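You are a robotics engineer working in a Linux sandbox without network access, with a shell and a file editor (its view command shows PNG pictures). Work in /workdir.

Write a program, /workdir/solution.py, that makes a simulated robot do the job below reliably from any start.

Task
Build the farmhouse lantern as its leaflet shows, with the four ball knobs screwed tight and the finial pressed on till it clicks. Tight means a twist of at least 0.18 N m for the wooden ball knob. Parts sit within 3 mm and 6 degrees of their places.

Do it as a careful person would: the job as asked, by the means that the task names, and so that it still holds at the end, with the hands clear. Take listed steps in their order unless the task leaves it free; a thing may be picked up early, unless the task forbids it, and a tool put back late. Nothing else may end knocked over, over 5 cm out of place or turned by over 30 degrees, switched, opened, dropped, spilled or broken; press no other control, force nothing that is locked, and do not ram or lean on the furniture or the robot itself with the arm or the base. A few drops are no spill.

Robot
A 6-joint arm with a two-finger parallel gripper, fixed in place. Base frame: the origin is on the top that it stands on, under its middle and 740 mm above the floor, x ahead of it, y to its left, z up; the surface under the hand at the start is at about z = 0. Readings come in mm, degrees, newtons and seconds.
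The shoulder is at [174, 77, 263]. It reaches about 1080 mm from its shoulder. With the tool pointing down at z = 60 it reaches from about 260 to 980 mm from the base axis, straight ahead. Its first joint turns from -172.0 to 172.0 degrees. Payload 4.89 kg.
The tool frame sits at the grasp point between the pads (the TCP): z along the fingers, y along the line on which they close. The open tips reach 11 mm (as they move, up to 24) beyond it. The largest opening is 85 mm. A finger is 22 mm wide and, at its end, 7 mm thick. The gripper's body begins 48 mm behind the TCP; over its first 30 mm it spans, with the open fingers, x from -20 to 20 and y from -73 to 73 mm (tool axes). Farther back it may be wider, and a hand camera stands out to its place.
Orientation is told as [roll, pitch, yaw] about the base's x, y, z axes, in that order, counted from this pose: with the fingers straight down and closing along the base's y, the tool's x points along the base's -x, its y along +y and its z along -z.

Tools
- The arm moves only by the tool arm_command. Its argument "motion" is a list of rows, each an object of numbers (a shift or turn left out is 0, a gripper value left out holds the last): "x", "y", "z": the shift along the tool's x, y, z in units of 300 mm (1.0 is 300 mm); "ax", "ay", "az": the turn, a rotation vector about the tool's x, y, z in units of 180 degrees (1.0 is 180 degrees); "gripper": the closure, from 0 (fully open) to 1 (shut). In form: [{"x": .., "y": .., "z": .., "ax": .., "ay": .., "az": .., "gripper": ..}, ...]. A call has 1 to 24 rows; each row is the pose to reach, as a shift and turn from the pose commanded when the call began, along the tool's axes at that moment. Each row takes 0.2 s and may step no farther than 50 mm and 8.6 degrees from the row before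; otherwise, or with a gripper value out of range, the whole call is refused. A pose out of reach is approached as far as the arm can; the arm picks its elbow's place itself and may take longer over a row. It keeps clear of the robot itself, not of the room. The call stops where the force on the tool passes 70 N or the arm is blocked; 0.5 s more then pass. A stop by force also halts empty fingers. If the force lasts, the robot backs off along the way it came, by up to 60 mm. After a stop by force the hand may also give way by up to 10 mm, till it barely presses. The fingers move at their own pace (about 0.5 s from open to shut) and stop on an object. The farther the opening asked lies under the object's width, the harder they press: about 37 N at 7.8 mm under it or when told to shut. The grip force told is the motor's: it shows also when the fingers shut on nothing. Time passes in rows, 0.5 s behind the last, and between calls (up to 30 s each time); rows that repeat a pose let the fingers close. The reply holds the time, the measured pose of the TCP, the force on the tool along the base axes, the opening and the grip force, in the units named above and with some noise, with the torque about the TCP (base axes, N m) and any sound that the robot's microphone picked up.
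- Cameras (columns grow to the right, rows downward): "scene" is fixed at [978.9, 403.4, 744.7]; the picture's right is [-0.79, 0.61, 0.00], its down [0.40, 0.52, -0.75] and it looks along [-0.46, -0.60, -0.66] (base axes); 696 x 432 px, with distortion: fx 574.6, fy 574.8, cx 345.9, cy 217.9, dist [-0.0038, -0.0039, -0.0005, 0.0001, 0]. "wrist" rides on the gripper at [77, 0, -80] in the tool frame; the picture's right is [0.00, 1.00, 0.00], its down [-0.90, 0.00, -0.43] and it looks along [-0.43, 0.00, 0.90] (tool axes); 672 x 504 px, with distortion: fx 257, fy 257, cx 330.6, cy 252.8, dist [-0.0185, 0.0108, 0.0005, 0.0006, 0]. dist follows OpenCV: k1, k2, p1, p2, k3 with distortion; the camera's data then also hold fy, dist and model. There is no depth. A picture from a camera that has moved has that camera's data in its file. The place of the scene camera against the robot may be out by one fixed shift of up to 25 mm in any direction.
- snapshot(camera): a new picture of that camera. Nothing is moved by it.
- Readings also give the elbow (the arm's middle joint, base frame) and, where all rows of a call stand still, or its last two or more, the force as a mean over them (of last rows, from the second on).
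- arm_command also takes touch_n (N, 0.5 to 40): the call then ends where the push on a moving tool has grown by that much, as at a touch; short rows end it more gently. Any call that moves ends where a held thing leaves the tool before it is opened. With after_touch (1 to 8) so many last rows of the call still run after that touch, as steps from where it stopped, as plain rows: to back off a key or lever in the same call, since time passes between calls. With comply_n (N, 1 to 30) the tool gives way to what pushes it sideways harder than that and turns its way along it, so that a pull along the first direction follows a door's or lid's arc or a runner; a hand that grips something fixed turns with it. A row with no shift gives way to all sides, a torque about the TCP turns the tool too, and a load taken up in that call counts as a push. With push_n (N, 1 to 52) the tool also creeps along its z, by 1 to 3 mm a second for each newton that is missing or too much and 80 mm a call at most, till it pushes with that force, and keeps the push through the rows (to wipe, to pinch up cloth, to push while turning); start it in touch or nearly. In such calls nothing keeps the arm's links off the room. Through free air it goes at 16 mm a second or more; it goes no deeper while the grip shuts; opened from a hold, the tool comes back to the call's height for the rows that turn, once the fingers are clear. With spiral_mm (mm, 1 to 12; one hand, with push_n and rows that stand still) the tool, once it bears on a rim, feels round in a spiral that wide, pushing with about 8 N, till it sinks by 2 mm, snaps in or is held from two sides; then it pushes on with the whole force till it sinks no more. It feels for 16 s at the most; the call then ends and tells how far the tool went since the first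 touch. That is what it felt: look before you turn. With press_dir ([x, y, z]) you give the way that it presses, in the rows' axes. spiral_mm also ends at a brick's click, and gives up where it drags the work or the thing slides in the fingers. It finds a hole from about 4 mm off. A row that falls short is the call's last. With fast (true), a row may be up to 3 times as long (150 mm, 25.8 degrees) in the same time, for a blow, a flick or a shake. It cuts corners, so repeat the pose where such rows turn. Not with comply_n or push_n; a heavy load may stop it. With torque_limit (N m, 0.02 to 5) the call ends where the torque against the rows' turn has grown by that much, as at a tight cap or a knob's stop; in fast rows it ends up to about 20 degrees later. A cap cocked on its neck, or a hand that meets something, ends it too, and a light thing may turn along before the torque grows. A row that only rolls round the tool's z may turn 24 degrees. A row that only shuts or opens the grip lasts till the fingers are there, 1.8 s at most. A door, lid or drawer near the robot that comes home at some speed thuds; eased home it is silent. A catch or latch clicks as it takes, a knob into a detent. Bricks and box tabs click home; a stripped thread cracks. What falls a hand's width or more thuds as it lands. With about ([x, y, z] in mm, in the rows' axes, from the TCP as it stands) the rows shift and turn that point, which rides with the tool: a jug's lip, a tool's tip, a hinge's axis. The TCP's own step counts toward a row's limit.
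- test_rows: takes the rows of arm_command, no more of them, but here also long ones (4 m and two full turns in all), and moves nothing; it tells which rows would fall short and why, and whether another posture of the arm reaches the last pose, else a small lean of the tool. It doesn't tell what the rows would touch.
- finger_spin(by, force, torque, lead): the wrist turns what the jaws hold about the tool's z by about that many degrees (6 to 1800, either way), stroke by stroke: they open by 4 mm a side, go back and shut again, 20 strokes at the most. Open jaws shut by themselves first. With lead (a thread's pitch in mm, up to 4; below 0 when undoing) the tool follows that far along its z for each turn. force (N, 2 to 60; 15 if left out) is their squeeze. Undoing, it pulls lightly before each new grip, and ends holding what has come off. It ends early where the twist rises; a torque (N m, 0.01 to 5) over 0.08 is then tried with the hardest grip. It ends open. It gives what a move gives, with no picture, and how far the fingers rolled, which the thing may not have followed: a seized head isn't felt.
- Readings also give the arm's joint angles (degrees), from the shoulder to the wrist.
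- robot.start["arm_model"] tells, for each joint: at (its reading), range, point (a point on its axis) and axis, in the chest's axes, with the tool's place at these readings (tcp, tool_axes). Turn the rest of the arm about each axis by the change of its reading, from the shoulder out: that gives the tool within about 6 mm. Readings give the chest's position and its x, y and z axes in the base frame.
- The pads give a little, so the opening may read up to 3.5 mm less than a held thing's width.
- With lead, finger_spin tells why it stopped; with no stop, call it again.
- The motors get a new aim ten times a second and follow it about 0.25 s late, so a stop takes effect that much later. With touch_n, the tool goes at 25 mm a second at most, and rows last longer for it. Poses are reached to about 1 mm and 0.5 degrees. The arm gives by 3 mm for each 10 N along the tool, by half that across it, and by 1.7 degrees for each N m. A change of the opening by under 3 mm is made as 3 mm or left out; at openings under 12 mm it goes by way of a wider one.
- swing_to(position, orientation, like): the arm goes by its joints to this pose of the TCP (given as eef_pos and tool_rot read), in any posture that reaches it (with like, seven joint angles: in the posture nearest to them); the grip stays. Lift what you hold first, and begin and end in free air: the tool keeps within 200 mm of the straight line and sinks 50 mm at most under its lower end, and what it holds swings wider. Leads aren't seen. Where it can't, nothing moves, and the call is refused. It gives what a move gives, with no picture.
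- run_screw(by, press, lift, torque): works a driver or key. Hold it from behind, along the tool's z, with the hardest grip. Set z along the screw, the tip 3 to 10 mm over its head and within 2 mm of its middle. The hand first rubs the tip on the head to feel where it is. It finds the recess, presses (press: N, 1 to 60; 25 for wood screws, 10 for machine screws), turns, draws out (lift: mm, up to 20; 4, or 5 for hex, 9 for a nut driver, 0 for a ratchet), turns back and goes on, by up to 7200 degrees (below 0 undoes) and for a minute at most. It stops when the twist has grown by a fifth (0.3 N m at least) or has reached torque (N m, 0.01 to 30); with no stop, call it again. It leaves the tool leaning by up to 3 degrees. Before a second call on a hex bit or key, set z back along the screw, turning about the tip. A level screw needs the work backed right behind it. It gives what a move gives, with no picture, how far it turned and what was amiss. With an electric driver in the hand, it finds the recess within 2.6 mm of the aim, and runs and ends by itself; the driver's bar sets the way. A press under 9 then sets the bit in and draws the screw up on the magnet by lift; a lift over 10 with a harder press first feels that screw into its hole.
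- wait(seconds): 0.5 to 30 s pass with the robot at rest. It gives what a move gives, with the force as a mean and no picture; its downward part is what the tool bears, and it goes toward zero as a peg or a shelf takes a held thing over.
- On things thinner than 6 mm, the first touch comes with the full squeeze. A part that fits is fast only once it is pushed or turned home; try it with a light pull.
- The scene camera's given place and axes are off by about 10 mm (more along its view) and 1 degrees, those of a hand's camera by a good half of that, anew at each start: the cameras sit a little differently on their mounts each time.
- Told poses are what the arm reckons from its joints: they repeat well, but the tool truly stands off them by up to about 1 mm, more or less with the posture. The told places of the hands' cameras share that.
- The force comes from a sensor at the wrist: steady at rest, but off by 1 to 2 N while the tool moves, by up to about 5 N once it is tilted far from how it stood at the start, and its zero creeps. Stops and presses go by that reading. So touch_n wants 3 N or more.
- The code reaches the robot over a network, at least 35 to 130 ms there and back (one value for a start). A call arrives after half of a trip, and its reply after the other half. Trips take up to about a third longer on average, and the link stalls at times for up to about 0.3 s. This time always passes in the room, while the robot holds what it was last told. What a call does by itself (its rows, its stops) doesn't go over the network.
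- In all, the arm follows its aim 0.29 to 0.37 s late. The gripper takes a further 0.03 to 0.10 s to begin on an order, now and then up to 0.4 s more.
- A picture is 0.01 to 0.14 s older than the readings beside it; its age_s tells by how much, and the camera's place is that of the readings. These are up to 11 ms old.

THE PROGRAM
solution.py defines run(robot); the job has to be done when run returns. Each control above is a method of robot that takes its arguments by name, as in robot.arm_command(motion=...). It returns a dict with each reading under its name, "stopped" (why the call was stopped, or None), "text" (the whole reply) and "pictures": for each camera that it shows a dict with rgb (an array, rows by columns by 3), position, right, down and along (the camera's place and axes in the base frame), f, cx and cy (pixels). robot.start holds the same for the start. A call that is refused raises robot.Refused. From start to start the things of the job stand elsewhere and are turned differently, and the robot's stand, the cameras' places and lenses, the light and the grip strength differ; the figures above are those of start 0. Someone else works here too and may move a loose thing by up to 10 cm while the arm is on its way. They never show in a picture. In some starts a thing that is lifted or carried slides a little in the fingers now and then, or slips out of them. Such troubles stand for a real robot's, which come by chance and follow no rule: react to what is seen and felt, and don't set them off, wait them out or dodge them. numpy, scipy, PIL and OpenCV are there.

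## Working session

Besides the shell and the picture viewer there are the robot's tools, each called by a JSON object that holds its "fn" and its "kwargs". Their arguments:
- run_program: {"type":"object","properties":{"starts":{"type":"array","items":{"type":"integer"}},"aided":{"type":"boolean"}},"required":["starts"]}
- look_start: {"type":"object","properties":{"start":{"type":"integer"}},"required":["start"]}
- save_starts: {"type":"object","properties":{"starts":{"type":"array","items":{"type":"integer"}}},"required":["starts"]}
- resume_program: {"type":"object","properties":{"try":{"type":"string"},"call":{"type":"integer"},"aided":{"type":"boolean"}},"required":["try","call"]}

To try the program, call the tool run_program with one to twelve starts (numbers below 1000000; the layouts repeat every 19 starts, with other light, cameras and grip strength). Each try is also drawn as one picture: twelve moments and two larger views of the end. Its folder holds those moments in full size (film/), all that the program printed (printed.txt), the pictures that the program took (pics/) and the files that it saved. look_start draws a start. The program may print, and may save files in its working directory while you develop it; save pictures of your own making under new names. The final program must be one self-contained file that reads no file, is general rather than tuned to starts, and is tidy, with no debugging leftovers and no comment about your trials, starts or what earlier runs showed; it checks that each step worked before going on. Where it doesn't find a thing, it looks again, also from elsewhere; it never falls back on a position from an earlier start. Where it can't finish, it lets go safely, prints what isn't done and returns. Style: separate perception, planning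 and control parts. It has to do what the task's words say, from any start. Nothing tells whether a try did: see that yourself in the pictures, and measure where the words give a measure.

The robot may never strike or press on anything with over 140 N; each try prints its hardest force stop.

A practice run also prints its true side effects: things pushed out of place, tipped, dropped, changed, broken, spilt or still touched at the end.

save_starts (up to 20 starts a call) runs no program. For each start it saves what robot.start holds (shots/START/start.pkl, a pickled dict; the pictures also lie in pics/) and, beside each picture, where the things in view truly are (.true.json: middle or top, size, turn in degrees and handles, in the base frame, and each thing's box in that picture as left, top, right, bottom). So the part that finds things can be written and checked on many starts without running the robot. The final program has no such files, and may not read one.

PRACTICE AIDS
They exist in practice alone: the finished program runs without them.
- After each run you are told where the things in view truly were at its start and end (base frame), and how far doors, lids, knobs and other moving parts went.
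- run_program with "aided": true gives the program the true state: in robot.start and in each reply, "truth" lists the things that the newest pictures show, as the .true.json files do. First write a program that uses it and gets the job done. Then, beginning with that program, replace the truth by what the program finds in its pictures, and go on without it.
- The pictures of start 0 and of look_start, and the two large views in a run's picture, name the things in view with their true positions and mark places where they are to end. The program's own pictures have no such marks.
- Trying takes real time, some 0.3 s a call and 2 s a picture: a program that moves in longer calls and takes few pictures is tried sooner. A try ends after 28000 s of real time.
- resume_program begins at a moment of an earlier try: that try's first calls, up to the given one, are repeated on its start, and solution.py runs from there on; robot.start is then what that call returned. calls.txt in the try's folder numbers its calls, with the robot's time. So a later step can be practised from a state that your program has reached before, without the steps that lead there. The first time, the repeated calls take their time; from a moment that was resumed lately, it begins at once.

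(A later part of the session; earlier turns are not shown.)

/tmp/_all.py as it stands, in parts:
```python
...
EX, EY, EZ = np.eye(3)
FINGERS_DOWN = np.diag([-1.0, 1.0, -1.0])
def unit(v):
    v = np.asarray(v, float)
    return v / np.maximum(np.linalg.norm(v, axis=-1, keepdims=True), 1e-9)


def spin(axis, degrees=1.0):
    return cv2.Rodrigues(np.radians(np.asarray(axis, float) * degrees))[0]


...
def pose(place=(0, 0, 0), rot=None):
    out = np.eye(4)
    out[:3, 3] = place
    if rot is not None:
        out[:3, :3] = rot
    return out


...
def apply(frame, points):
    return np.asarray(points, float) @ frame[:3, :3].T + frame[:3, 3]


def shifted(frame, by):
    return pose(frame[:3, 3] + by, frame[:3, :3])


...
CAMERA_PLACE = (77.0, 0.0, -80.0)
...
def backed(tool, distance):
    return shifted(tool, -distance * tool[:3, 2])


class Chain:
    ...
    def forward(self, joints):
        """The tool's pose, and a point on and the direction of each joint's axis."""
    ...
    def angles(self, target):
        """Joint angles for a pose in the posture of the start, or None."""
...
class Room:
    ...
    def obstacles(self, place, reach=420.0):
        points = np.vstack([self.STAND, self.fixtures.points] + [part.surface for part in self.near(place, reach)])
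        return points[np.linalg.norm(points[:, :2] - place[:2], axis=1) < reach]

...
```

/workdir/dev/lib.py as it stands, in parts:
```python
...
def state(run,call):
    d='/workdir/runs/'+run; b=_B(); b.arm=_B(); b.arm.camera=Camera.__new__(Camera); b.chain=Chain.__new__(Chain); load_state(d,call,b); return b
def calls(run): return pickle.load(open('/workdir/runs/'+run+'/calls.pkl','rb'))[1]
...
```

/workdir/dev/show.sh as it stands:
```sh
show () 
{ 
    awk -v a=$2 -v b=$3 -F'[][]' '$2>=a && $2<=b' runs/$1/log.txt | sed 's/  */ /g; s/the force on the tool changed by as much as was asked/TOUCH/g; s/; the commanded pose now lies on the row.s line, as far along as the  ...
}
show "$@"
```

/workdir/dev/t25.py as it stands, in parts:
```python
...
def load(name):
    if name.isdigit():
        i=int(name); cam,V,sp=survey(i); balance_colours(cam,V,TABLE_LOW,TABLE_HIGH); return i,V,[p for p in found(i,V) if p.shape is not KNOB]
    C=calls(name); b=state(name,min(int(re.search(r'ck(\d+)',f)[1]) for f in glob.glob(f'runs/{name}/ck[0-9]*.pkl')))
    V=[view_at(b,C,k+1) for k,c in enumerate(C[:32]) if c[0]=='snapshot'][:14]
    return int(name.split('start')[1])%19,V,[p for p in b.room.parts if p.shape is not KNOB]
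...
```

```bash
cd /workdir && cat > dev/t33.py <<'EOF'
exec(open('/workdir/dev/lib.py').read())
def seg(P,a,b):
    t=np.clip((P-a)@(b-a)/((b-a)@(b-a)),0,1); d=np.linalg.norm(P-a-t[:,None]*(b-a),axis=1); n=d.argmin(); return '%.0f t%.2f %s'%(d[n],t[n],P[n].round())
for run in sys.argv[1:]:
  C=calls(run); cks=sorted(int(f[-7:-4]) for f in glob.glob(f'/workdir/runs/{run}/ck[0-9]*.pkl'))
  for k,c in enumerate(C,1):
    if not c or 'leant' not in c[2].get('text',''): continue
    b=state(run,max(x for x in cks if x<=k)); room=b.room; ch=room.chain
    obs=room.obstacles(np.array([500,-300,0.]),600)
    r=c[2]; j=np.array(r['joint angles']); j=j[[0,1,3,4,5,6]] if len(j)==7 else j
    tool,P,A=ch.forward(j); W=backed(tool,ch.hand_length)[:3,3]
    print(run,k,len(room.built),[l[21:] for l in r['text'].split('\n') if 'leant' in l],j,'\n   fore',seg(obs,P[2],P[3]),'| w1',seg(obs,P[3],P[4]),'| w2',seg(obs,P[4],W),'| w3',seg(obs,W,P[5]),'| P4',P[4].round(),'W',W.round(),'P5',P[5].round())
EOF
python dev/t33.py 022_start13 022_start9 021_start21 021_start30 | cut -c1-260
```

```text
022_start13 659 19 ['something, up to 38 N'] [-41.4  45.7  98.8 179.3  98.1  11.6] 
   fore 113 t0.94 [ 411. -253.  196.] | w1 57 t0.92 [ 509. -231.  201.] | w2 58 t0.00 [ 509. -231.  201.] | w3 156 t0.18 [ 513. -234.  195.] | P4 [ 546. -251.  241.] W [ 608. -305.  298.] P5 [ 641. -353.  216.]
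022_start13 661 19 ['something, up to 78 N'] [-42.   49.4  94.  178.2  97.4  11. ] 
   fore 124 t0.87 [ 408. -255.  196.] | w1 69 t0.96 [ 513. -234.  195.] | w2 69 t0.00 [ 513. -234.  195.] | w3 169 t0.00 [ 513. -234.  195.] | P4 [ 562. -272.  225.] W [ 623. -327.  282.] P5 [ 657. -374.  200.]
022_start13 695 19 ['something, up to 20 N'] [-41.3  45.9  98.6 178.7  98.3  11.9] 
   fore 113 t0.94 [ 411. -253.  196.] | w1 57 t0.92 [ 509. -231.  201.] | w2 58 t0.00 [ 509. -231.  201.] | w3 156 t0.17 [ 513. -234.  195.] | P4 [ 548. -250.  240.] W [ 610. -305.  296.] P5 [ 642. -352.  214.]
022_start13 697 19 ['something, up to 63 N'] [-41.9  50.5  94.9 180.1  97.5  11. ] 
   fore 113 t0.86 [ 408. -255.  196.] | w1 58 t0.96 [ 513. -234.  195.] | w2 58 t0.00 [ 513. -234.  195.] | w3 156 t0.00 [ 513. -234.  195.] | P4 [ 558. -267.  211.] W [ 619. -322.  268.] P5 [ 653. -370.  186.]
022_start13 698 19 ['something, up to 63 N'] [-42.3  55.4  91.5 181.2  97.5  10.7] 
   fore 109 t0.77 [ 408. -255.  196.] | w1 61 t1.00 [ 521. -239.  175.] | w2 61 t0.00 [ 521. -239.  175.] | w3 141 t1.00 [ 659. -383.    9.] | P4 [ 566. -280.  176.] W [ 627. -335.  232.] P5 [ 660. -383.  150.]
022_start13 700 19 ['something, up to 11 N'] [-41.8  46.9  96.7 177.8  97.8  11.1] 
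   fore 121 t0.92 [ 411. -253.  196.] | w1 65 t0.95 [ 513. -234.  195.] | w2 65 t0.00 [ 513. -234.  195.] | w3 164 t0.09 [ 513. -234.  195.] | P4 [ 553. -261.  238.] W [ 615. -316.  294.] P5 [ 647. -364.  212.]
022_start13 754 19 ['something, up to 12 N'] [-51.2  48.5 104.9 177.4  63.1 -46.1] 
   fore 120 t0.95 [ 389. -261.  176.] | w1 56 t1.00 [ 463. -249.  175.] | w2 56 t0.00 [ 463. -249.  175.] | w3 139 t0.44 [ 521. -239.  175.] | P4 [ 473. -300.  194.] W [ 530. -371.  235.] P5 [ 588. -371.  153.]
022_start13 755 19 ['something, up to 11 N'] [-51.3  48.5 105.  177.5  63.2 -46.1] 
   fore 120 t0.95 [ 389. -261.  176.] | w1 56 t1.00 [ 463. -249.  175.] | w2 56 t0.00 [ 463. -249.  175.] | w3 139 t0.44 [ 521. -239.  175.] | P4 [ 472. -301.  194.] W [ 529. -372.  234.] P5 [ 587. -372.  153.]
022_start13 757 19 ['something, up to 11 N'] [-51.2  45.4 105.6 174.9  63.1 -46.1] 
   fore 127 t0.99 [ 389. -261.  176.] | w1 67 t1.00 [ 463. -249.  175.] | w2 67 t0.00 [ 463. -249.  175.] | w3 143 t0.64 [ 521. -239.  175.] | P4 [ 472. -299.  219.] W [ 529. -371.  259.] P5 [ 587. -370.  177.]
022_start9 594 19 ['something, up to 26 N'] [-25.7  53.3  93.7 167.5 125.3  57.4] 
   fore 60 t0.88 [ 492. -207.  195.] | w1 68 t0.00 [ 496. -234.  174.] | w2 140 t0.00 [ 495. -187.  174.] | w3 138 t1.00 [ 702. -224.    9.] | P4 [ 618. -119.  189.] W [ 702. -160.  224.] P5 [ 703. -225.  147.]
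022_start9 595 19 ['something, up to 26 N'] [-25.7  53.3  93.7 167.4 125.2  57.3] 
   fore 60 t0.88 [ 492. -207.  195.] | w1 68 t0.00 [ 496. -234.  174.] | w2 140 t0.00 [ 495. -187.  174.] | w3 138 t1.00 [ 702. -224.    9.] | P4 [ 618. -119.  189.] W [ 702. -160.  223.] P5 [ 703. -224.  147.]
022_start9 597 19 ['something, up to 22 N'] [-25.8  50.6  94.2 165.1 125.2  57.3] 
   fore 72 t0.93 [ 492. -207.  195.] | w1 77 t0.00 [ 496. -234.  174.] | w2 144 t0.00 [ 495. -187.  174.] | w3 162 t1.00 [ 702. -224.    9.] | P4 [ 617. -120.  213.] W [ 702. -161.  247.] P5 [ 702. -226.  171.]
021_start21 971 19 ['something, up to 6 N'] [-23.5  25.  124.4 183.5 102.3  66. ] 
   fore 105 t1.00 [ 424. -185.  215.] | w1 105 t0.00 [ 424. -185.  215.] | w2 151 t0.00 [ 448. -134.  203.] | w3 153 t1.00 [ 460. -135.  195.] | P4 [460. -28. 311.] W [536. -61. 367.] P5 [ 578. -103.  286.]
021_start21 974 19 ['something, up to 4 N'] [-54.3  32.2  96.6 122.6  54.5  37.1] 
   fore 232 t1.00 [ 386. -274.  204.] | w1 207 t1.00 [ 480. -240.  204.] | w2 207 t0.00 [ 480. -240.  204.] | w3 195 t1.00 [ 488. -246.  195.] | P4 [ 479. -354.  377.] W [ 537. -434.  366.] P5 [ 579. -393.  285.]
021_start30 1201 16 ['something, up to 33 N'] [-38.6  24.3 122.3 178.9  93.3  84.8] 
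   fore 102 t1.00 [ 382. -249.  222.] | w1 102 t0.00 [ 382. -249.  222.] | w2 133 t0.00 [ 432. -194.  204.] | w3 149 t1.00 [ 444. -203.  195.] | P4 [ 449. -139.  323.] W [ 515. -192.  376.] P5 [ 553. -229.  292.]
021_start30 1202 16 ['something, up to 7 N'] [-38.6  24.3 122.3 178.8  93.3  84.8] 
   fore 102 t1.00 [ 382. -249.  222.] | w1 102 t0.00 [ 382. -249.  222.] | w2 133 t0.00 [ 432. -194.  204.] | w3 148 t1.00 [ 444. -203.  195.] | P4 [ 449. -139.  323.] W [ 515. -192.  376.] P5 [ 553. -229.  292.]
021_start30 1203 16 ['something, up to 6 N'] [-38.4  14.3 123.  169.3  93.4  84.9] 
   fore 168 t1.00 [ 382. -249.  222.] | w1 168 t0.00 [ 382. -249.  222.] | w2 195 t0.00 [ 432. -194.  204.] | w3 183 t1.00 [ 436. -200.  204.] | P4 [ 434. -125.  387.] W [ 500. -178.  440.] P5 [ 538. -215.  355.]
021_start30 1220 16 ['something, up to 45 N'] [-38.6  24.1 122.9 180.6  93.5  88.3] 
   fore 102 t1.00 [ 382. -249.  222.] | w1 102 t0.00 [ 382. -249.  222.] | w2 132 t0.00 [ 432. -194.  204.] | w3 148 t1.00 [ 441. -203.  198.] | P4 [ 446. -137.  322.] W [ 511. -189.  377.] P5 [ 551. -228.  294.]
021_start30 1221 16 ['something, up to 10 N'] [-38.6  24.1 122.9 180.7  93.6  88.3] 
   fore 102 t1.00 [ 382. -249.  222.] | w1 102 t0.00 [ 382. -249.  222.] | w2 132 t0.00 [ 432. -194.  204.] | w3 148 t1.00 [ 441. -203.  198.] | P4 [ 446. -137.  322.] W [ 511. -189.  378.] P5 [ 550. -228.  295.]
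021_start30 1222 16 ['something, up to 6 N'] [-38.3  13.9 123.8 171.2  93.7  88.6] 
   fore 168 t1.00 [ 382. -249.  222.] | w1 168 t0.00 [ 382. -249.  222.] | w2 196 t0.00 [ 432. -194.  204.] | w3 183 t1.00 [ 436. -200.  204.] | P4 [ 430. -122.  386.] W [ 496. -173.  441.] P5 [ 535. -212.  358.]
```

```bash
cd /workdir && cat > dev/t34.py <<'EOF'
exec(open('/workdir/dev/lib.py').read())
rows=[]
for d in sorted(glob.glob('/workdir/runs/02[12]_start*')+glob.glob('/workdir/runs/018_start*')):
  run=os.path.basename(d)
  if not os.path.exists(d+'/calls.pkl'): continue
  C=calls(run); cks=sorted(int(f[-7:-4]) for f in glob.glob(f'{d}/ck[0-9]*.pkl')); last=None
  for k,c in enumerate(C,1):
    if not c or 'joint angles' not in c[2] or k<cks[0]: continue
    ck=max(x for x in cks if x<=k)
    if ck!=last:
        try: b=state(run,ck)
        except Exception as e: break
        last=ck; obs=np.vstack([p.surface for p in b.room.lantern]); obs=obs[obs[:,2]>120]; ch=b.room.chain
    r=c[2]; j=np.array(r['joint angles']); j=j[[0,1,3,4,5,6]] if len(j)==7 else j
    tool,P,A=ch.forward(j)
    z=unit(P[3]-P[2]); y=A[3]; x=np.cross(y,z); L=apply(inv(pose(P[3],np.c_[x,y,z])),obs)
    ds=[np.hypot(np.hypot(L[:,0],L[:,1]),np.maximum(L[:,2]-e,0)) for e in (0,32,45,60)]
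    m=re.search(r'leant on something, up to (\d+)',r['text'])
    if ds[1].min()<82: rows.append((ds[2].min(),run,k,m and m[1],[round(q.min()) for q in ds],L[ds[2].argmin()].round()))
for r in sorted(rows,key=lambda r:r[0])[:45]: print(*r[1:])
EOF
python dev/t34.py
```

```text
021_start34 547 None [73, 55, 44, 33] [-18. -18.  81.]
018_start5 472 None [66, 48, 44, 42] [-40. -16.  57.]
022_start37 712 None [74, 52, 46, 43] [-43.  -7.  61.]
022_start37 713 None [74, 52, 46, 43] [-43.  -7.  61.]
021_start22 160 None [92, 60, 47, 32] [-3.  3. 92.]
021_start22 161 None [92, 60, 47, 32] [-3.  3. 92.]
022_start37 725 None [78, 54, 48, 43] [-42.  -8.  66.]
022_start37 726 None [78, 55, 48, 43] [-43.  -8.  66.]
022_start10 524 None [85, 58, 49, 40] [-13.  33.  79.]
022_start10 523 None [85, 59, 50, 41] [-14.  33.  79.]
022_start9 545 None [91, 62, 50, 38] [ 6. 25. 89.]
022_start9 546 None [91, 62, 51, 38] [ 7. 25. 89.]
022_start37 311 None [90, 62, 51, 41] [-19.  27.  84.]
022_start37 310 None [91, 62, 52, 41] [-20.  27.  84.]
021_start37 317 None [90, 62, 52, 42] [-21.  27.  84.]
021_start37 318 None [90, 62, 52, 42] [-21.  27.  84.]
022_start13 537 None [87, 66, 54, 39] [-5.  8. 98.]
022_start13 538 None [87, 66, 54, 39] [-5.  8. 98.]
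022_start14 346 None [94, 66, 56, 45] [-34. -10.  88.]
022_start14 347 None [94, 66, 56, 45] [-34. -10.  88.]
022_start4 136 None [97, 67, 56, 43] [-28.   6.  93.]
022_start4 137 None [97, 67, 56, 43] [-28.   6.  93.]
022_start10 450 None [73, 64, 56, 49] [-47.   2.  76.]
022_start10 138 None [99, 69, 57, 45] [-27.   7.  95.]
022_start4 499 None [98, 69, 57, 44] [16. 26. 93.]
022_start4 500 None [98, 69, 57, 44] [16. 26. 93.]
022_start9 114 None [99, 69, 57, 45] [-26.  12.  95.]
022_start9 115 None [99, 69, 57, 45] [-26.  12.  95.]
022_start10 137 None [99, 69, 57, 45] [-28.   7.  95.]
022_start13 106 None [98, 69, 57, 45] [-24. -18.  94.]
022_start13 107 None [98, 69, 57, 45] [-24. -18.  94.]
022_start14 112 None [91, 67, 59, 52] [-49.   4.  77.]
022_start14 113 None [91, 67, 59, 52] [-49.   4.  77.]
022_start4 695 None [59, 59, 59, 59] [ -59.    5. -122.]
022_start4 696 None [59, 59, 59, 59] [ -59.    5. -122.]
018_start1 474 None [92, 68, 59, 50] [-11.  44.  83.]
018_start1 475 None [92, 68, 59, 50] [-11.  44.  83.]
022_start10 113 None [93, 68, 59, 51] [-42. -20.  81.]
022_start4 89 None [92, 67, 59, 53] [-45. -20.  78.]
022_start10 310 None [99, 70, 60, 49] [-24. -27.  92.]
022_start10 114 None [94, 68, 60, 52] [-42. -21.  82.]
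022_start4 88 None [92, 68, 60, 53] [-46. -20.  78.]
022_start9 594 26 [60, 60, 60, 60] [-60.   7. -46.]
022_start9 595 26 [60, 60, 60, 60] [-60.   7. -46.]
022_start10 309 None [99, 71, 60, 49] [-24. -28.  92.]
```

```bash
cd /workdir && dev/show.sh 021_start30 1196 1204 200; grep -n -E "lantern base|=====" runs/021_start30/log.txt | tail -5 | cut -c1-200; dev/show.sh 021_start21 968 975 200
```

```text
[1196] lantern base [ 381.2 -250.3 97.4] tilt 0.1 hd 1.1 sc 0.72 -> base [ 381.1 -251. 97.4] tilt 0.2 hd 0.8 sc 0.71 4
[1198] rows 10 85.3 {} [ 680.5 -362.5 209.9] err [-0.54 -0.26 -0.1 0.14 0.03 0.14] F [0.2, 1.1, 1.1] op 85.1 None 
[1201] rows 8 85.3 {} [ 607.3 -282.8 172.5] err [13.54 -7.84 2.61 2.71 2.34 -0.17] F [1.8, 0.3, 1.0] op 85.1 stopped in row 8: the arm was blocked (forearm on something outside); the commanded pose is
[1201] TROUBLE the arm was stopped: stopped in row 8: the arm was blocked (forearm on something outside); the commanded pose is now the measured one
[1202] rows 2 85.3 {} [ 607.1 -282.6 171.7] err [-0.2 0.2 -0.8 0.06 0.08 -0.01] F [2.0, 0.2, 1.0] op 85.1 None ['the forearm leant on something, up to 7 N']
[1203] rows 6 None {} [ 591.8 -268.7 235.3] err [-0.27 -1.01 -0.96 0.12 0.16 0.08] F [2.0, 0.3, 0.8] op 85.1 None ['the forearm leant on something, up to 6 N']
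923:[1234] lantern base [ 381.1 -251.    97.5] tilt 0.1 hd 0.8 sc 0.72 -> base [ 381.  -251.1   97.3] tilt 0.2 hd 0.8 sc 0.72 4
990:[1384] lantern base [ 381.  -251.1   97.3] tilt 0.2 hd 0.8 sc 0.72 -> base [ 381.2 -250.8   97.5] tilt 0.2 hd 0.9 sc 0.72 4
1056:[1533] lantern base [ 381.2 -250.8   97.5] tilt 0.2 hd 0.9 sc 0.72 -> base [ 381.5 -243.    97.4] tilt 0.2 hd 3.9 sc 0.71 4
1112:[1661] lantern base [ 381.5 -243.    97.4] tilt 0.2 hd 3.9 sc 0.71 -> base [ 378.5 -102.1   87.5] tilt 2.5 hd -0.4 sc 0.25 4
1118:[1673] lantern base [ 381.5 -243.    97.4] tilt 0.2 hd 3.9 sc 0.71 -> base [ 379.  -102.2   87.3] tilt 2.8 hd 0.4 sc 0.26 4
[968] rows 7 85.3 {} [ 725.3 -371. 169.6] err [-0.41 0.52 -0.29 0.27 -0.09 -0.12] F [-0.1, 0.2, -0.6] op 84.8 None 
[971] rows 12 85.3 {} [ 637.7 -161.1 170.2] err [-0.73 -0.3 0.31 0.08 0.1 0.18] F [0.3, 0.3, -0.3] op 84.8 None ['the forearm leant on something, up to 6 N']
[974] rows 11 85.3 {} [ 638.9 -335.3 169.9] err [ 0.47 0.07 0.01 -0.27 -0.24 -0.15] F [0.0, 0.7, -1.6] op 84.8 None ['the forearm leant on something, up to 4 N']
[975] look about [ 725.71 -248.08 0. ] []
```

```bash
cd /workdir && dev/show.sh 022_start14 246 256 330; echo; dev/show.sh 022_start14 400 412 330; grep -E "test |\] plan" runs/022_start14/log.txt | sed 's/  */ /g' | cut -c1-250 | sed -n '18,34p'
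```

```text
[246] rows 5 None {} [ 397.3 -312.6 216.6] err [-0.53 0.21 0.3 -0. -0. 0. ] F [-0.1, 0.2, -0.3] op 33.5 None 
[247] placed 0.65 [0.04 0.15 1.36] 0.17
[247] ===== 9 spindle [ 50. -50. 50.] clock 389.6
[249] rows 13 85.3 {} [ 102.3 -314.1 154.2] err [ 0.09 0.32 -0.25 0.02 -0.18 -0.02] F [1.0, 0.2, 0.5] op 85.2 None 
[252] rows 7 85.3 {} [ 145.9 -270.6 154.3] err [-0.43 -0.3 -0.15 -0.08 0.01 -0.12] F [0.4, -1.0, 0.9] op 85.2 None 
[253] examine spindle [ 102.2 -270.3 48.2] tilt 0.0 hd 0.0 sc 0.69 -> spindle [ 102.5 -269.6 49.5] tilt 0.0 hd 0.0 sc 0.57 2
[253] plan spindle [ 102.5 -269.6 49.5] tilt 0.0 hd 0.0 sc 0.57 merit 10 lean 12 spindle [ 228. -397.5 49. ] tilt 0.0 hd 0.0 sc 0.00
[254] test would fall short: row 5 (row 5: the arm would meet the robot's body; short by 9.0 mm and 0.0 degrees; no clear posture reaches the last pose from here; it does with the tool turned by [13.0, 8.0, -2.0] degrees about the base axes) [ 106.01 -270.51 98.79]
[254] TROUBLE a pose is out of the robot's reach
[255] rows 2 85.3 {} [ 145.9 -270.7 154.3] err [-0.32 -0.32 -0.11 0.05 -0.03 -0.09] F [0.6, -0.8, 0.5] op 85.2 None 
[256] rows 6 None {} [ 160. -270.2 221.9] err [ 0.1 0.16 -0.1 0.05 -0.03 -0.09] F [0.2, -0.8, 0.5] op 85.2 None 

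[400] rows 10 None {'touch_n': 5} [ 319. -235. 180.8] err [ 0.07 -0.04 2.29 -0.07 -0.01 -0.29] F [0.5, -0.2, 1.4] op 24.0 stopped in row 10: TOUCH 
[400] left 0.29 rise 34.0 short 0.0 [-0.05 -0.09 0.29]
[401] rows 2 34.0 {} [ 319. -235. 180.8] err [ 0. 0. 0. -0. -0. 0.] F [0.6, -0.1, 0.6] op 34.0 None 
[402] rows 5 None {} [ 319.1 -234.7 250.9] err [ 0.18 0.15 0.1 -0. -0. 0. ] F [0.0, 0.0, -0.6] op 34.0 None 
[403] placed 0.79 [-0.12 -0.26 -0.7 ] 0.32
[403] ===== 13 rail [ 0. -50. 144.] clock 601.6
[405] rows 8 85.3 {} [ 217.5 -187.4 152.7] err [ 0.07 0.12 0.13 -0.18 0.08 -0.03] F [0.8, -0.6, 1.4] op 85.2 None 
[408] rows 11 85.3 {} [ 252.2 -101.4 152.9] err [-0.78 0.29 0.33 0.06 -0.23 -0.01] F [0.2, -0.3, 1.4] op 85.2 None 
[409] examine rail [ 217.4 -137.2 14.4] tilt 0.9 hd 93.2 sc 0.86 -> rail [ 217.9 -136.9 15.4] tilt 3.8 hd 93.3 sc 0.76 2
[409] plan rail [ 217.9 -136.9 15.4] tilt 3.8 hd 93.3 sc 0.76 merit -5 lean 24 rail [ 228. -397.5 16. ] tilt 0.0 hd 90.0 sc 0.00
[410] test would fall short: row 15 (row 15: the arm would meet the robot's body; short by 45.0 mm and 0.0 degrees; no clear posture reaches the last pose from here; it does with the tool turned by [-1.0, 14.0, 6.0] degrees about the base axes) [ 218.2 -168.91 38.36]
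[410] TROUBLE a pose is out of the robot's reach
[411] rows 2 85.3 {} [ 252.2 -101.5 152.9] err [-0.58 0.12 0.25 0.03 -0.12 -0. ] F [0.1, -0.3, 1.0] op 85.2 None 
[412] rows 6 None {} [262.2 -92. 219.8] err [-0.18 -0.04 -0.46 0.03 -0.12 -0. ] F [0.0, -0.4, 0.3] op 85.2 None 
[409] plan rail [ 217.9 -136.9 15.4] tilt 3.8 hd 93.3 sc 0.76 merit -5 lean 24 rail [ 228. -397.5 16. ] tilt 0.0 hd 90.0 sc 0.00
[410] test would fall short: row 15 (row 15: the arm would meet the robot's body; short by 45.0 mm and 0.0 degrees; no clear posture reaches the last pose from here; it does with the tool turned by [-1.0, 14.0, 6.0] degrees about the base axes) [ 218
[430] plan rail [ 218.2 -137.1 15.2] tilt 3.3 hd 93.2 sc 0.73 merit -5 lean 24 rail [ 228. -397.5 16. ] tilt 0.0 hd 90.0 sc 0.00
[431] test would fall short: row 13 (row 13: the arm would meet the robot's body; short by 29.0 mm and 0.0 degrees; no clear posture reaches the last pose from here; it does with the tool turned by [0.0, 14.0, 6.0] degrees about the base axes) [ 220.
[451] plan rail [ 218. -137.1 15. ] tilt 2.7 hd 93.2 sc 0.72 merit -6 lean 36 rail [ 228. -397.5 16. ] tilt 0.0 hd 90.0 sc 0.00
[452] test would fall short: row 13 (row 13: the arm would meet the robot's body; short by 52.0 mm and 0.0 degrees; no clear posture reaches the last pose from here; it does with the tool turned by [-1.0, 12.0, 9.0] degrees about the base axes) [ 217
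[472] plan rail [ 218. -137.1 14.5] tilt 1.3 hd 93.3 sc 0.83 merit -7 lean 24 rail [ 228. -397.5 16. ] tilt 0.0 hd 90.0 sc 0.00
[473] test would fall short: row 15 (row 15: the arm would meet the robot's body; short by 25.0 mm and 0.0 degrees; no clear posture reaches the last pose from here; it does with the tool turned by [0.0, 14.0, 6.0] degrees about the base axes) [ 219.
[493] plan rail [ 218.4 -136.7 14.4] tilt 3.2 hd 93.1 sc 0.69 merit -7 lean 24 rail [ 228. -397.5 16. ] tilt 0.0 hd 150.0 sc 0.00
[494] test would fall short: row 12 (row 12: the arm would meet the robot's body; short by 41.0 mm and 0.0 degrees; no clear posture reaches the last pose from here; it does with the tool turned by [-1.0, 14.0, 6.0] degrees about the base axes) [ 220
[514] plan rail [ 217.8 -136.8 14.7] tilt 0.7 hd 93.2 sc 0.77 merit -10 lean 36 rail [ 228. -397.5 16. ] tilt 0.0 hd 90.0 sc 0.00
[515] test would fall short: row 13 (row 13: the arm would meet the robot's body; short by 49.0 mm and 0.0 degrees; no clear posture reaches the last pose from here; it does with the tool turned by [-1.0, 12.0, 9.0] degrees about the base axes) [ 216
[535] plan rail [ 217.8 -136.8 14.7] tilt 0.5 hd 93.2 sc 0.76 merit -13 lean 36 rail [ 228. -397.5 16. ] tilt 0.0 hd 150.0 sc 0.00
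[536] test would fall short: row 13 (row 13: the arm would meet the robot's body; short by 46.0 mm and 0.0 degrees; no clear posture reaches the last pose from here; it does with the tool turned by [-1.0, 12.0, 9.0] degrees about the base axes) [ 219
[556] plan rail [ 218. -136.6 14.3] tilt 1.1 hd 93.2 sc 0.73 merit -15 lean 36 rail [ 228. -397.5 16. ] tilt 0.0 hd 90.0 sc 0.00
[557] test would fall short: row 13 (row 13: the arm would meet the robot's body; short by 34.0 mm and 0.0 degrees; no clear posture reaches the last pose from here; it does with the tool turned by [0.0, 12.0, 9.0] degrees about the base axes) [ 218.
[577] plan rail [ 217.9 -136.9 14.5] tilt 0.9 hd 93.2 sc 0.74 merit -15 lean 24 rail [ 228. -397.5 16. ] tilt 0.0 hd 120.0 sc 0.00
```

```bash
cd /workdir && dev/show.sh 022_start37 668 700 230
```

```text
[668] rows 4 40 {} [ 725.6 -321.5 89.3] err [ 0.07 -0.02 -0.14 0.14 0. 0.01] F [1.4, -0.4, 3.1] op 40.0 None 
[669] pregrasp finial [ 725.4 -271.6 19.5] tilt 88.5 hd -89.8 sc 0.83 -> finial [ 725.5 -271.4 19.4] tilt 88.5 hd -89.8 sc 0.83
[670] rows 3 None {} [ 725.4 -299.2 62.5] err [-0.22 -0.06 0.22 0.11 0. -0.03] F [0.7, -0.7, 3.0] op 40.0 None 
[671] rows 5 None {'touch_n': 5} [ 725.3 -277.1 35. ] err [-0.23 -0.12 -0.19 0.11 0.08 0.03] F [1.4, 0.0, 3.3] op 40.0 None 
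[672] rows 2 0 {} [ 725.3 -277.3 35.2] err [-0.18 -0.29 0.05 0.06 0.04 0.02] F [1.3, -1.0, 4.4] op 22.0 None 
[673] gripped 0.76 22.0 [-0.2 0.12 -0.02]
[674] rows 4 None {} [ 725.3 -277. 59.8] err [-0.18 0.01 -0.35 0.06 -0.04 -0.05] F [2.0, -0.3, 2.2] op 22.0 None 
[676] rows 18 None {} [ 725.1 -254.8 66.3] err [ 0.1 0.52 0.05 -0.24 -0. 0.3 ] F [0.8, 1.2, -1.9] op 22.0 None 
[677] rows 7 None {'touch_n': 4} [ 724.7 -255.2 36.6] err [-0.3 0.12 4.35 -0.24 -0. 0.3 ] F [0.5, 1.2, -1.4] op 22.0 stopped in row 7: TOUCH 
[677] down [-0.3 0.12 0.35]
[678] rows 2 32.0 {} [ 724.7 -255.2 36.6] err [0. 0. 0. 0. 0. 0.] F [0.7, 1.0, -1.9] op 32.8 None 
[679] rows 5 None {} [ 724.3 -202.5 82.2] err [-0.12 -0.53 0.14 0. 0. 0. ] F [0.6, 1.8, -1.9] op 32.8 None 
[681] rows 10 85.3 {} [ 724.6 -270.7 159. ] err [-0.4 0.3 0.33 -0.1 -0. -0.2 ] F [-0.3, 0.9, 0.2] op 85.1 None 
[684] rows 7 85.3 {} [ 724.6 -346.7 134.6] err [-0.4 -0.07 0.51 0.1 -0.31 0.1 ] F [1.0, -0.2, 2.8] op 85.1 None 
[685] examine finial [ 725. -271. 30.] tilt 0.0 hd 0.0 sc 1.00 -> finial [ 725. -270.7 30.3] tilt 0.0 hd -0.0 sc 0.62 2
[685] plan finial [ 725. -270.7 30.3] tilt 0.0 hd -0.0 sc 0.62 merit 14 lean 0 None
[687] rows 8 40 {} [ 725.5 -270.7 108. ] err [ 0.51 0.01 0.03 -0.1 0. -0.2 ] F [-0.1, 0.3, 0.0] op 40.5 None 
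[688] pregrasp finial [ 725. -270.7 30.3] tilt 0.0 hd -0.0 sc 0.62 -> finial [ 724.9 -271. 30.3] tilt 0.1 hd 0.0 sc 0.59
[689] rows 3 None {} [ 724.6 -271. 72.7] err [-0.34 0.03 -0.18 -0.06 0.14 0.3 ] F [0.5, 1.0, 0.5] op 40.5 None 
[690] rows 5 None {'touch_n': 5} [ 724.7 -270.9 37.1] err [-0.21 0.09 -0.78 0.04 0.24 -0.2 ] F [0.8, 1.0, 0.9] op 40.5 None 
[691] rows 2 0 {} [ 724.7 -270.9 37.1] err [-0.16 0.07 -0.59 0.02 0.12 -0.1 ] F [0.7, 0.9, 1.2] op 22.0 None 
[692] gripped 0.70 22.0 [ 0.66 0.17 -0.44]
[693] rows 4 None {} [ 724.7 -270.8 62.7] err [-0.16 0.17 0.01 0.02 0.12 -0.1 ] F [0.5, 0.6, 0.7] op 22.0 None 
[695] rows 15 None {} [ 426.1 -254. 277.9] err [-0.39 -0.78 -0.76 0.13 -0.1 -0.23] F [0.3, 0.1, 0.5] op 21.6 None 
[696] rows 3 None {} [ 426.1 -253.7 278.8] err [-0.39 -0.48 0.14 0.13 -0.1 0.27] F [0.1, 0.9, 1.0] op 21.6 None 
[697] pin 0.82 [ 0.02 -0.19 0. ]
[697] sight held 0.78 [ 0.23 0.15 26.51] [ 0.33 0.15 -1.33] [ 0.09 1.71 -0. ] base 0.77 [ 0.25 -1.06 0.09] [ 0.02 0.05 -0.44]
[697] TROUBLE the hand has no room to set the finial on
[699] rows 5 None {} [ 426.6 -254.5 367.7] err [-0.05 0.25 -0.2 0.1 -0.1 -0. ] F [-0.1, 0.8, -0.6] op 21.6 None 
```

```bash
cd /workdir && cat > dev/t35.py <<'EOF'
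exec(open('/workdir/dev/lib.py').read())
def T_of(r): return pose(r['eef_pos'],Rotation.from_euler('xyz',r['tool_rot'],degrees=True).as_matrix()@FINGERS_DOWN)
for run in sys.argv[1:]:
  C=calls(run); cks=sorted(int(f[-7:-4]) for f in glob.glob(f'/workdir/runs/{run}/ck[0-9]*.pkl')); ch=state(run,cks[0]).room.chain
  for k,c in enumerate(C,1):
    if not c or c[0]!='test_rows' or 'fall short' not in c[2]['text']: continue
    T=T_of(next(x[2] for x in C[k-1::-1] if x and 'eef_pos' in x[2])); M=c[1]['motion']
    rows=[T@pose([300*m[a] for a in 'xyz'],spin([180*m[a] for a in('ax','ay','az')])) for m in M]
    m=re.search(r'row (\d+): ([^;]*); short by ([\d.]+)',c[2]['text']); n=int(m[1])-1
    G=rows[n]; G2=shifted(G,float(m[3])*unit((rows[n-1]-G)[:3,3])); j=ch.angles(G2)
    if j is None: print(run,k,'none'); continue
    tool,P,A=ch.forward(j); W=backed(G2,ch.hand_length)[:3,3]; hand=np.linspace(G2[:3,3],W,6); cam=apply(G2,CAMERA_PLACE)
    print(run[9:],k,n+1,len(M),m[2][-12:],m[3],j.round(),'P3',P[3].round(),'P4',P[4].round(),'W',W.round(),'cam',cam.round(),'h-sh %.0f'%np.linalg.norm(hand-P[1],axis=1).min(),'P3-hub %.0f'%np.linalg.norm(P[3]-ch.hub-150*EZ),'P1',P[1].round())
print(ch.hub,ch.points)
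EOF
python dev/t35.py 022_start14 $(grep -l "would fall short" runs/021_*/log.txt runs/018_*/log.txt | cut -d/ -f2) | sed 's/  */ /g'
```

```text
14 254 5 5 robot's body 9.0 [-98. -4. 154. 149. 102. -82.] P3 [ 43. -168. 347.] P4 [ 169. -185. 347.] W [ 156. -284. 344.] cam [ 51. -256. 202.] h-sh 268 P3-hub 260 P1 [196. -18. 263.]
14 410 15 15 robot's body 45.0 [-87. 0. 151. 127. 86. -2.] P3 [ 76. -189. 344.] P4 [ 203. -183. 344.] W [ 207. -274. 304.] cam [ 208. -138. 187.] h-sh 241 P3-hub 272 P1 [197. 7. 263.]
14 431 13 13 robot's body 29.0 [-78. 3. 152. 132. 91. 10.] P3 [ 103. -180. 330.] P4 [ 227. -155. 330.] W [ 246. -244. 289.] cam [ 228. -110. 172.] h-sh 242 P3-hub 259 P1 [194. 28. 263.]
14 452 13 13 robot's body 52.0 [-86. 6. 146. 115. 87. -1.] P3 [ 83. -230. 343.] P4 [ 210. -220. 343.] W [ 216. -301. 284.] cam [ 212. -144. 198.] h-sh 241 P3-hub 301 P1 [196. 11. 263.]
14 473 15 15 robot's body 25.0 [-76. 2. 155. 133. 92. 13.] P3 [ 107. -161. 325.] P4 [ 230. -129. 325.] W [ 252. -218. 284.] cam [231. -83. 167.] h-sh 228 P3-hub 243 P1 [193. 34. 263.]
14 494 12 12 robot's body 41.0 [-86. 4. 148. 129. 87. -1.] P3 [ 80. -211. 339.] P4 [ 206. -202. 339.] W [ 212. -294. 299.] cam [ 212. -158. 182.] h-sh 263 P3-hub 284 P1 [197. 9. 263.]
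14 515 13 13 robot's body 49.0 [-84. 4. 149. 117. 88. 2.] P3 [ 88. -208. 339.] P4 [ 215. -194. 339.] W [ 223. -275. 281.] cam [ 215. -118. 194.] h-sh 226 P3-hub 283 P1 [196. 15. 263.]
14 536 13 13 robot's body 46.0 [-84. 10. 142. 116. 88. 2.] P3 [ 92. -255. 337.] P4 [ 218. -242. 337.] W [ 227. -323. 279.] cam [ 219. -167. 192.] h-sh 267 P3-hub 318 P1 [196. 14. 263.]
14 557 13 13 robot's body 34.0 [-78. 7. 150. 120. 90. 12.] P3 [ 110. -199. 325.] P4 [ 234. -171. 325.] W [ 251. -250. 266.] cam [232. -93. 180.] h-sh 229 P3-hub 270 P1 [194. 30. 263.]
19 435 7 7 robot's body 16.0 [ -97. 13. 152. 159. 109. -124.] P3 [ 43. -194. 296.] P4 [ 169. -209. 296.] W [ 157. -308. 284.] cam [ 42. -321. 148.] h-sh 290 P3-hub 243 P1 [197. -17. 263.]
19 457 8 8 robot's body 10.0 [-102. 16. 153. 165. 109. -129.] P3 [ 27. -187. 287.] P4 [ 152. -214. 287.] W [ 131. -311. 281.] cam [ 16. -328. 144.] h-sh 289 P3-hub 235 P1 [195. -29. 263.]
[60.1 0. 0. ] [[ 60.1 0. 263.1]
 [ 194.9 29.6 263.1]
 [ 80.1 -58.3 683.7]
 [ 154.3 -396.7 500.2]
 [ 278.4 -369.4 500.2]
 [ 299.8 -467.1 400.2]]
```

View /workdir/runs/022_start14/film.png

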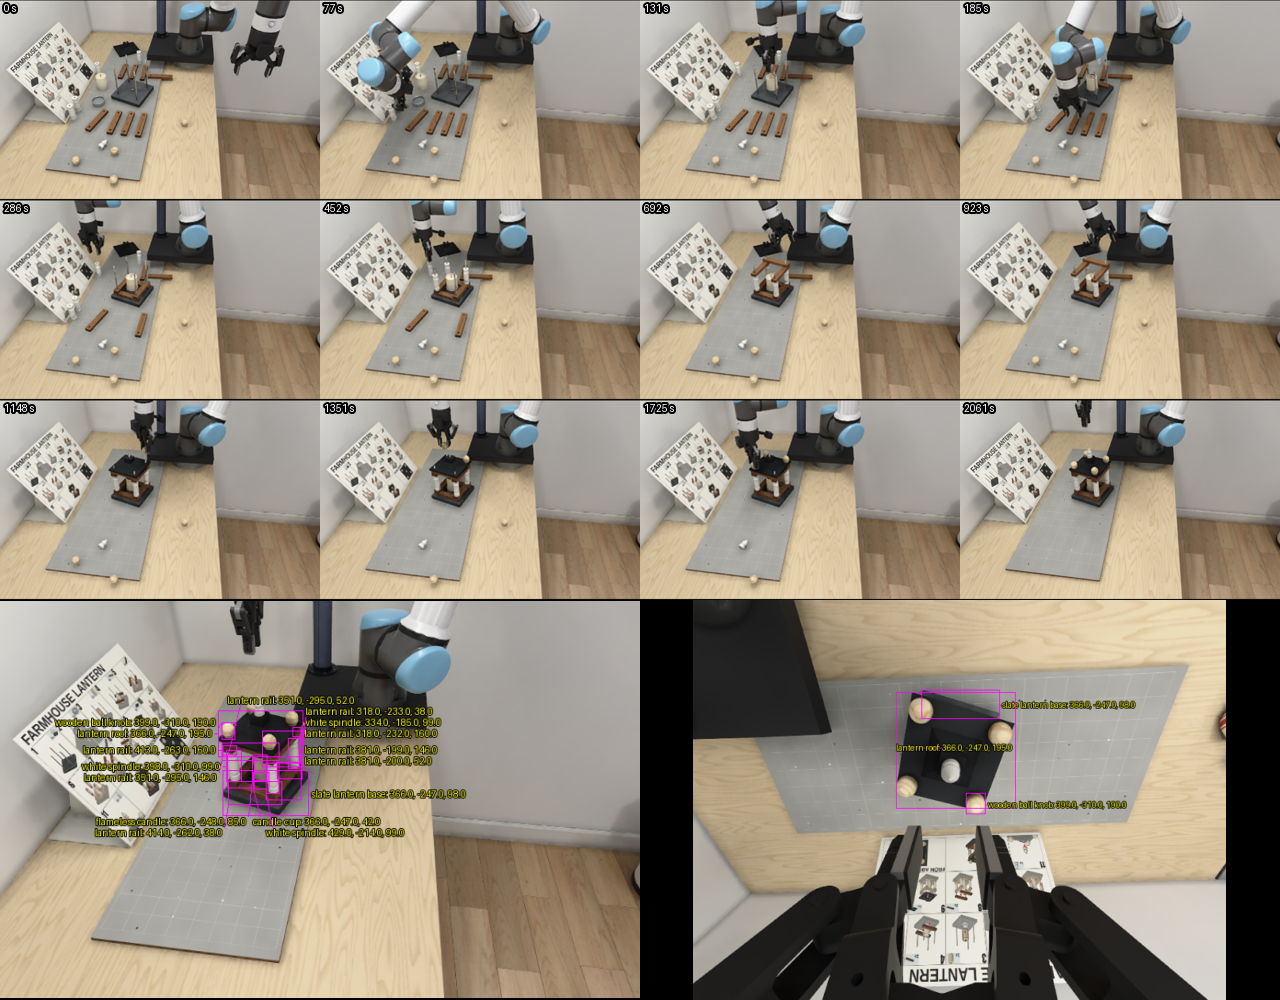

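```bash
cd /workdir && for a in "13 468 477" "37 402 409" "4 399 406"; do set -- $a; echo "-- $1"; dev/show.sh 022_start$1 $2 $3 170 | grep -v examine; done
```

```text
-- 13
[468] rows 7 50 {} [ 67.2 -419.3 130.8] err [ 0.58 -0.54 -1.02 0.13 0.22 -0.02] F [0.9, -1.6, 0.3] op 50.4 None 
[469] pregrasp roof [ 48.6 -414.7 36.8] tilt 0.4 hd 76.0 sc 0.78 -> roof [ 48.8 -414.7 36.9] tilt 0.5 hd 75.9 sc 0.70
[470] rows 3 None {} [ 60.3 -418. 97.5] err [ 0.51 -0.71 -0.12 -0.05 0.02 -0. ] F [0.2, -1.5, 0.4] op 50.4 None 
[471] rows 5 None {'touch_n': 5} [ 53.1 -415.9 63. ] err [ 0.67 -0.37 -0.45 -0.05 0.02 -0. ] F [0.4, -1.4, 0.8] op 50.4 None 
[472] rows 2 0 {} [ 53.3 -415.9 63.1] err [ 0.7 -0.28 -0.24 -0.03 0.01 -0. ] F [1.5, -1.5, 2.5] op 32.0 None 
[473] gripped 0.70 32.0 [-0.42 0.18 -0. ]
[474] rows 4 None {} [ 52.2 -415.9 87.8] err [-0.4 -0.28 -0.54 -0.03 0.01 -0. ] F [0.8, -2.5, -1.0] op 32.0 None 
[476] rows 22 None {} [ 345.9 -340.5 260.9] err [-145.23 -162.63 7.76 -0.21 0.12 -9.89] F [-0.1, -2.1, 0.0] op 0.0 stopped in row 14: the held thing left the tool; the co
[476] TROUBLE the roof slipped out of the fingers
-- 37
[402] rows 3 None {} [ 61.3 -392.1 98. ] err [ 0.04 -0.26 0.23 0.02 -0.27 0.08] F [0.1, 1.2, -0.6] op 50.4 None 
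[403] rows 5 None {'touch_n': 5} [ 54.5 -394.1 63.9] err [ 0.35 0.08 0.32 -0.1 0.11 0.08] F [0.0, 0.7, -1.1] op 50.4 None 
[404] rows 2 0 {} [ 54.7 -394.2 64. ] err [ 0.47 -0.04 0.34 -0.21 0.22 0.06] F [0.7, 0.2, 1.3] op 31.9 None 
[405] gripped 0.73 31.9 [-0.21 0.31 -0.19]
[406] rows 4 None {} [ 54.2 -394.1 88.6] err [-0.03 0.06 -0.06 -0.05 0.06 0.04] F [0.5, 1.7, -2.5] op 31.9 None 
[408] rows 20 None {} [ 117.8 -404.3 159. ] err [-357.96 -149.74 -95.9 0.15 0.58 15.36] F [0.0, 1.7, -0.6] op 0.0 stopped in row 5: the held thing left the tool; the comm
[408] TROUBLE the roof slipped out of the fingers
[409] rows 2 10.0 {} [ 117.7 -404.5 158.9] err [-0.1 -0.2 -0.1 0.03 -0.1 -0.1 ] F [-0.3, 1.6, -0.9] op 10.8 None 
-- 4
[399] rows 10 50 {} [ 84.8 -438.8 132.4] err [ 0.12 0.12 0.56 -0.3 0.17 0.12] F [0.5, 0.5, -0.8] op 50.4 None 
[400] pregrasp roof [ 84.6 -439.1 37. ] tilt 0.1 hd 0.1 sc 0.76 -> roof [ 84.4 -439. 37.4] tilt 0.3 hd 0.0 sc 0.70
[401] rows 3 None {} [ 84.9 -439.3 96.8] err [ 0.2 -0.33 -0.4 0.22 -0.26 0.16] F [0.4, 0.4, -0.5] op 50.4 None 
[402] rows 5 None {'touch_n': 5} [ 84.2 -439.3 62.3] err [-0.34 -0.32 0.1 0.12 0.24 0.16] F [0.2, 0.6, -0.4] op 50.4 None 
[403] rows 2 0 {} [ 84.2 -439.4 62.5] err [-0.26 -0.34 0.27 -0.04 0.12 -0.32] F [0.2, 0.3, 0.1] op 31.9 None 
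[404] gripped 0.68 31.9 [0.15 0.32 0.02]
[405] rows 4 None {} [ 84.2 -439.1 89.2] err [-0.26 -0.04 1.97 0.06 0.12 -0.32] F [0.7, 1.8, 3.4] op 0.0 stopped in row 4: the held thing left the tool; the commanded pos
[405] TROUBLE the roof slipped out of the fingers
[406] rows 2 10.0 {} [ 84.3 -439.1 89.2] err [ 0.1 0. 0. -0. -0. 0. ] F [0.5, 0.6, -0.7] op 10.8 None 
```

```bash
cd /workdir && for a in "35 109 114" "4 556 563" "9 146 181"; do set -- $a; echo "-- $1"; dev/show.sh 022_start$1 $2 $3 170 | grep -v "85.3 {}"; done
```

```text
-- 35
[109] rows 10 42 {} [ 243.3 -283.8 106.6] err [-0.39 0.37 0.47 0.43 0.08 0.31] F [-0.6, 0.1, 0.1] op 42.7 None 
[110] pregrasp rail [ 244.1 -283.4 15.6] tilt 0.5 hd -0.1 sc 0.83 -> rail [ 244.1 -283.2 15.7] tilt 0.5 hd -0.1 sc 0.83
[111] rows 3 None {} [ 243.4 -283.7 71.4] err [-0.47 -0.01 0.18 0.03 -0.3 -0.21] F [-0.3, 0.4, 0.4] op 42.7 None 
[112] rows 5 None {'touch_n': 5} [ 243.4 -283.6 36.7] err [-0.59 -0.19 0.48 -0.07 0.1 -0.21] F [-0.4, 0.2, 0.3] op 42.7 None 
[113] rows 2 0 {} [ 243.5 -283.6 36.6] err [-0.34 -0.14 0.26 -0.03 0.05 -0.1 ] F [-0.5, 0.4, 0.5] op 0.0 None 
[114] gripped 0.23 0.0 [-0.61 -0.82 -1.24]
[114] TROUBLE the rail was missed
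-- 4
[556] examine knob [ 893.7 -276.3 14.5] tilt 90.3 hd 6.1 sc 0.75 -> knob [ 893.5 -276.4 13.7] tilt 90.4 hd 5.9 sc 0.66 3
[556] plan knob [ 893.5 -276.4 13.7] tilt 90.4 hd 5.9 sc 0.66 merit 16 lean 0 knob [ 734. -237.5 22.9] tilt 90.4 hd 35.9 sc 0.00
[558] rows 14 48 {} [ 893.7 -276.8 104.6] err [ 0.22 -0.4 -0.16 -0.19 -0.12 -0.2 ] F [0.8, -0.4, 0.4] op 48.5 None 
[559] pregrasp knob [ 893.5 -276.4 13.7] tilt 90.4 hd 5.9 sc 0.66 -> knob [ 893.7 -277.2 13.6] tilt 90.5 hd 7.9 sc 0.66
[560] rows 3 None {} [ 893.9 -277.9 69.8] err [ 0.11 -0.75 0.19 -0.12 -0.14 0.01] F [0.5, -0.5, -0.1] op 48.5 None 
[561] rows 5 None {'touch_n': 5} [ 894. -277.2 35.1] err [ 0.27 -0.04 0.49 -0.12 -0.14 -0.09] F [0.7, 0.0, -0.1] op 48.5 None 
[562] rows 2 0 {} [ 894. -277.3 35.2] err [ 0.2 -0.13 0.47 -0.06 -0.07 -0.05] F [0.8, -0.3, -0.2] op 34.8 None 
[563] gripped 0.50 34.8 [-2. 2.34 -0.08]
[563] TROUBLE the knob was missed
-- 9
[146] sight held 0.82 [-18.11 0.39 27.64] [-0.26 0.39 -0.15] [ 0.08 -0.16 0.02] base 0.63 [ 0.49 0.84 -0.29] [ 0.17 0.24 -0.03]
[147] rows 4 None {} [ 381.1 -237.1 219.4] err [ 0.36 -0.25 0.13 -0.21 0.27 0.23] F [0.1, -0.1, 0.1] op 24.1 None 
[148] rows 18 None {'touch_n': 5} [ 381.1 -236.8 140. ] err [ 0.51 -0.02 0.73 0.19 -0.03 0.23] F [0.5, -0.4, 0.0] op 24.1 None 
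[148] left 67.73 rise 142.0 short 69.0 [ 0.07 -0.6 67.67]
[149] rows 2 34.1 {} [ 381.1 -236.8 139.9] err [ 0.38 -0.02 0.45 0.09 -0.01 -0.38] F [0.0, -0.8, 0.5] op 34.7 None 
[150] rows 5 None {} [ 380.7 -236.5 209.5] err [-0.03 0.66 0.05 0.09 -0.01 -0.38] F [0.2, -0.7, -0.2] op 34.7 None 
[151] placed 0.79 [-0.42 -0.25 4.84] 2.84
[151] TROUBLE the rail is not firmly on its seat
[152] rows 2 44.7 {} [ 380.7 -236.5 209.4] err [-0.02 0.49 -0.06 0.05 -0.01 -0.19] F [-0.1, -0.5, -0.2] op 44.9 None 
[153] rows 6 None {} [ 380.5 -236.8 279.2] err [-0.23 0.44 -0.26 0.05 -0.01 -0.19] F [0.5, -0.1, -0.6] op 44.9 None 
[165] lantern base [ 431. -254.7 97.5] tilt 0.1 hd 0.1 sc 0.68 -> base [ 430.8 -254.8 96.8] tilt 0.1 hd 0.1 sc 0.72 4
[174] placed 0.75 [ 0.25 -0.31 7.6 ] 4.48
[174] nudge [ 380.66 -190.61 96.29] [ 380.67 -190.62 84.23] [ 0. -0.6 -0.8]
[176] rows 9 14.0 {} [ 380.6 -148.2 160.7] err [ 0.04 0.24 0.53 0.14 -0.12 0.03] F [-2.5, -0.1, 1.2] op 13.9 None 
[177] rows 6 None {} [ 380.3 -190.8 104.4] err [-0.36 -0.19 0.11 0.14 -0.12 0.03] F [-2.2, 1.3, 0.4] op 13.9 None 
[178] rows 9 None {'touch_n': 10} [ 380.5 -190.4 85. ] err [-0.17 0.23 3.77 0.14 -0.04 0.07] F [-1.8, 0.7, 2.0] op 13.9 stopped in row 9: TOUCH 
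[179] rows 7 None {} [ 380.5 -148.8 159.8] err [-0.06 -0.36 -0.37 0.14 -0.12 0.03] F [-2.8, 0.5, 0.3] op 13.9 None 
[180] placed 0.72 [ 0.35 -0.35 1.31] 0.96
[180] ===== 5 rail [50. -0. 36.] clock 281.6
```

```bash
cd /workdir && for d in runs/01[3-9]_* runs/02*; do [ -f $d/log.txt ] && grep -E "left the tool|=====" $d/log.txt | awk -v d=${d:5} '/=====/{s=$3" "$4; next} {match($0,/stopped in row [0-9]+/); print d, s, $1, $3, substr($0,RSTART+11,RLENGTH-11), ($0~/thud/?"thud":"")}'; done; python - <<'EOF'
import pickle
for s in (4,7,8,9,10,13,14,35,37,34):
    C=pickle.load(open(f'/workdir/runs/022_start{s}/calls.pkl','rb'))[1]
    print(s,max(c[2].get('finger_force',0) for c in C),end=' | ')
EOF
```

```text
013_start4 8 spindle [224] 12 row 8 thud
018_start12 14 roof [402] 15 row 9 thud
018_start6 14 roof [385] 20 row 10 
021_start21 19 finial [658] 3 row 3 
021_start21 19 finial [658] the row 3 
021_start22 12 rail [340] 4 row 4 
021_start22 19 finial [597] 22 row 22 
021_start22 19 finial [651] 3 row 3 
021_start22 19 finial [651] the row 3 
021_start22 19 finial [1099] 3 row 3 
021_start22 19 finial [1099] the row 3 
021_start30 13 rail [824] 2 row 2 
021_start30 19 finial [1184] 3 row 3 
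021_start30 19 finial [1184] the row 3 
021_start34 9 spindle [288] 18 row 13 thud
021_start34 19 finial [781] 3 row 3 
021_start34 19 finial [781] the row 3 
021_start35 7 spindle [513] 14 row 5 thud
021_start35 7 spindle [647] 18 row 18 thud
021_start36 19 finial [918] 3 row 3 
021_start36 19 finial [918] the row 3 
022_start13 6 spindle [209] 4 row 4 
022_start13 14 roof [476] 22 row 14 thud
022_start35 6 spindle [228] 14 row 9 thud
022_start37 14 roof [408] 20 row 5 
022_start4 14 roof [405] 4 row 4 
4 35.4 | 7 40.5 | 8 38.4 | 9 26.6 | 10 28.7 | 13 26.6 | 14 26.7 | 35 42.8 | 37 32.5 | 34 40.7 | 
```

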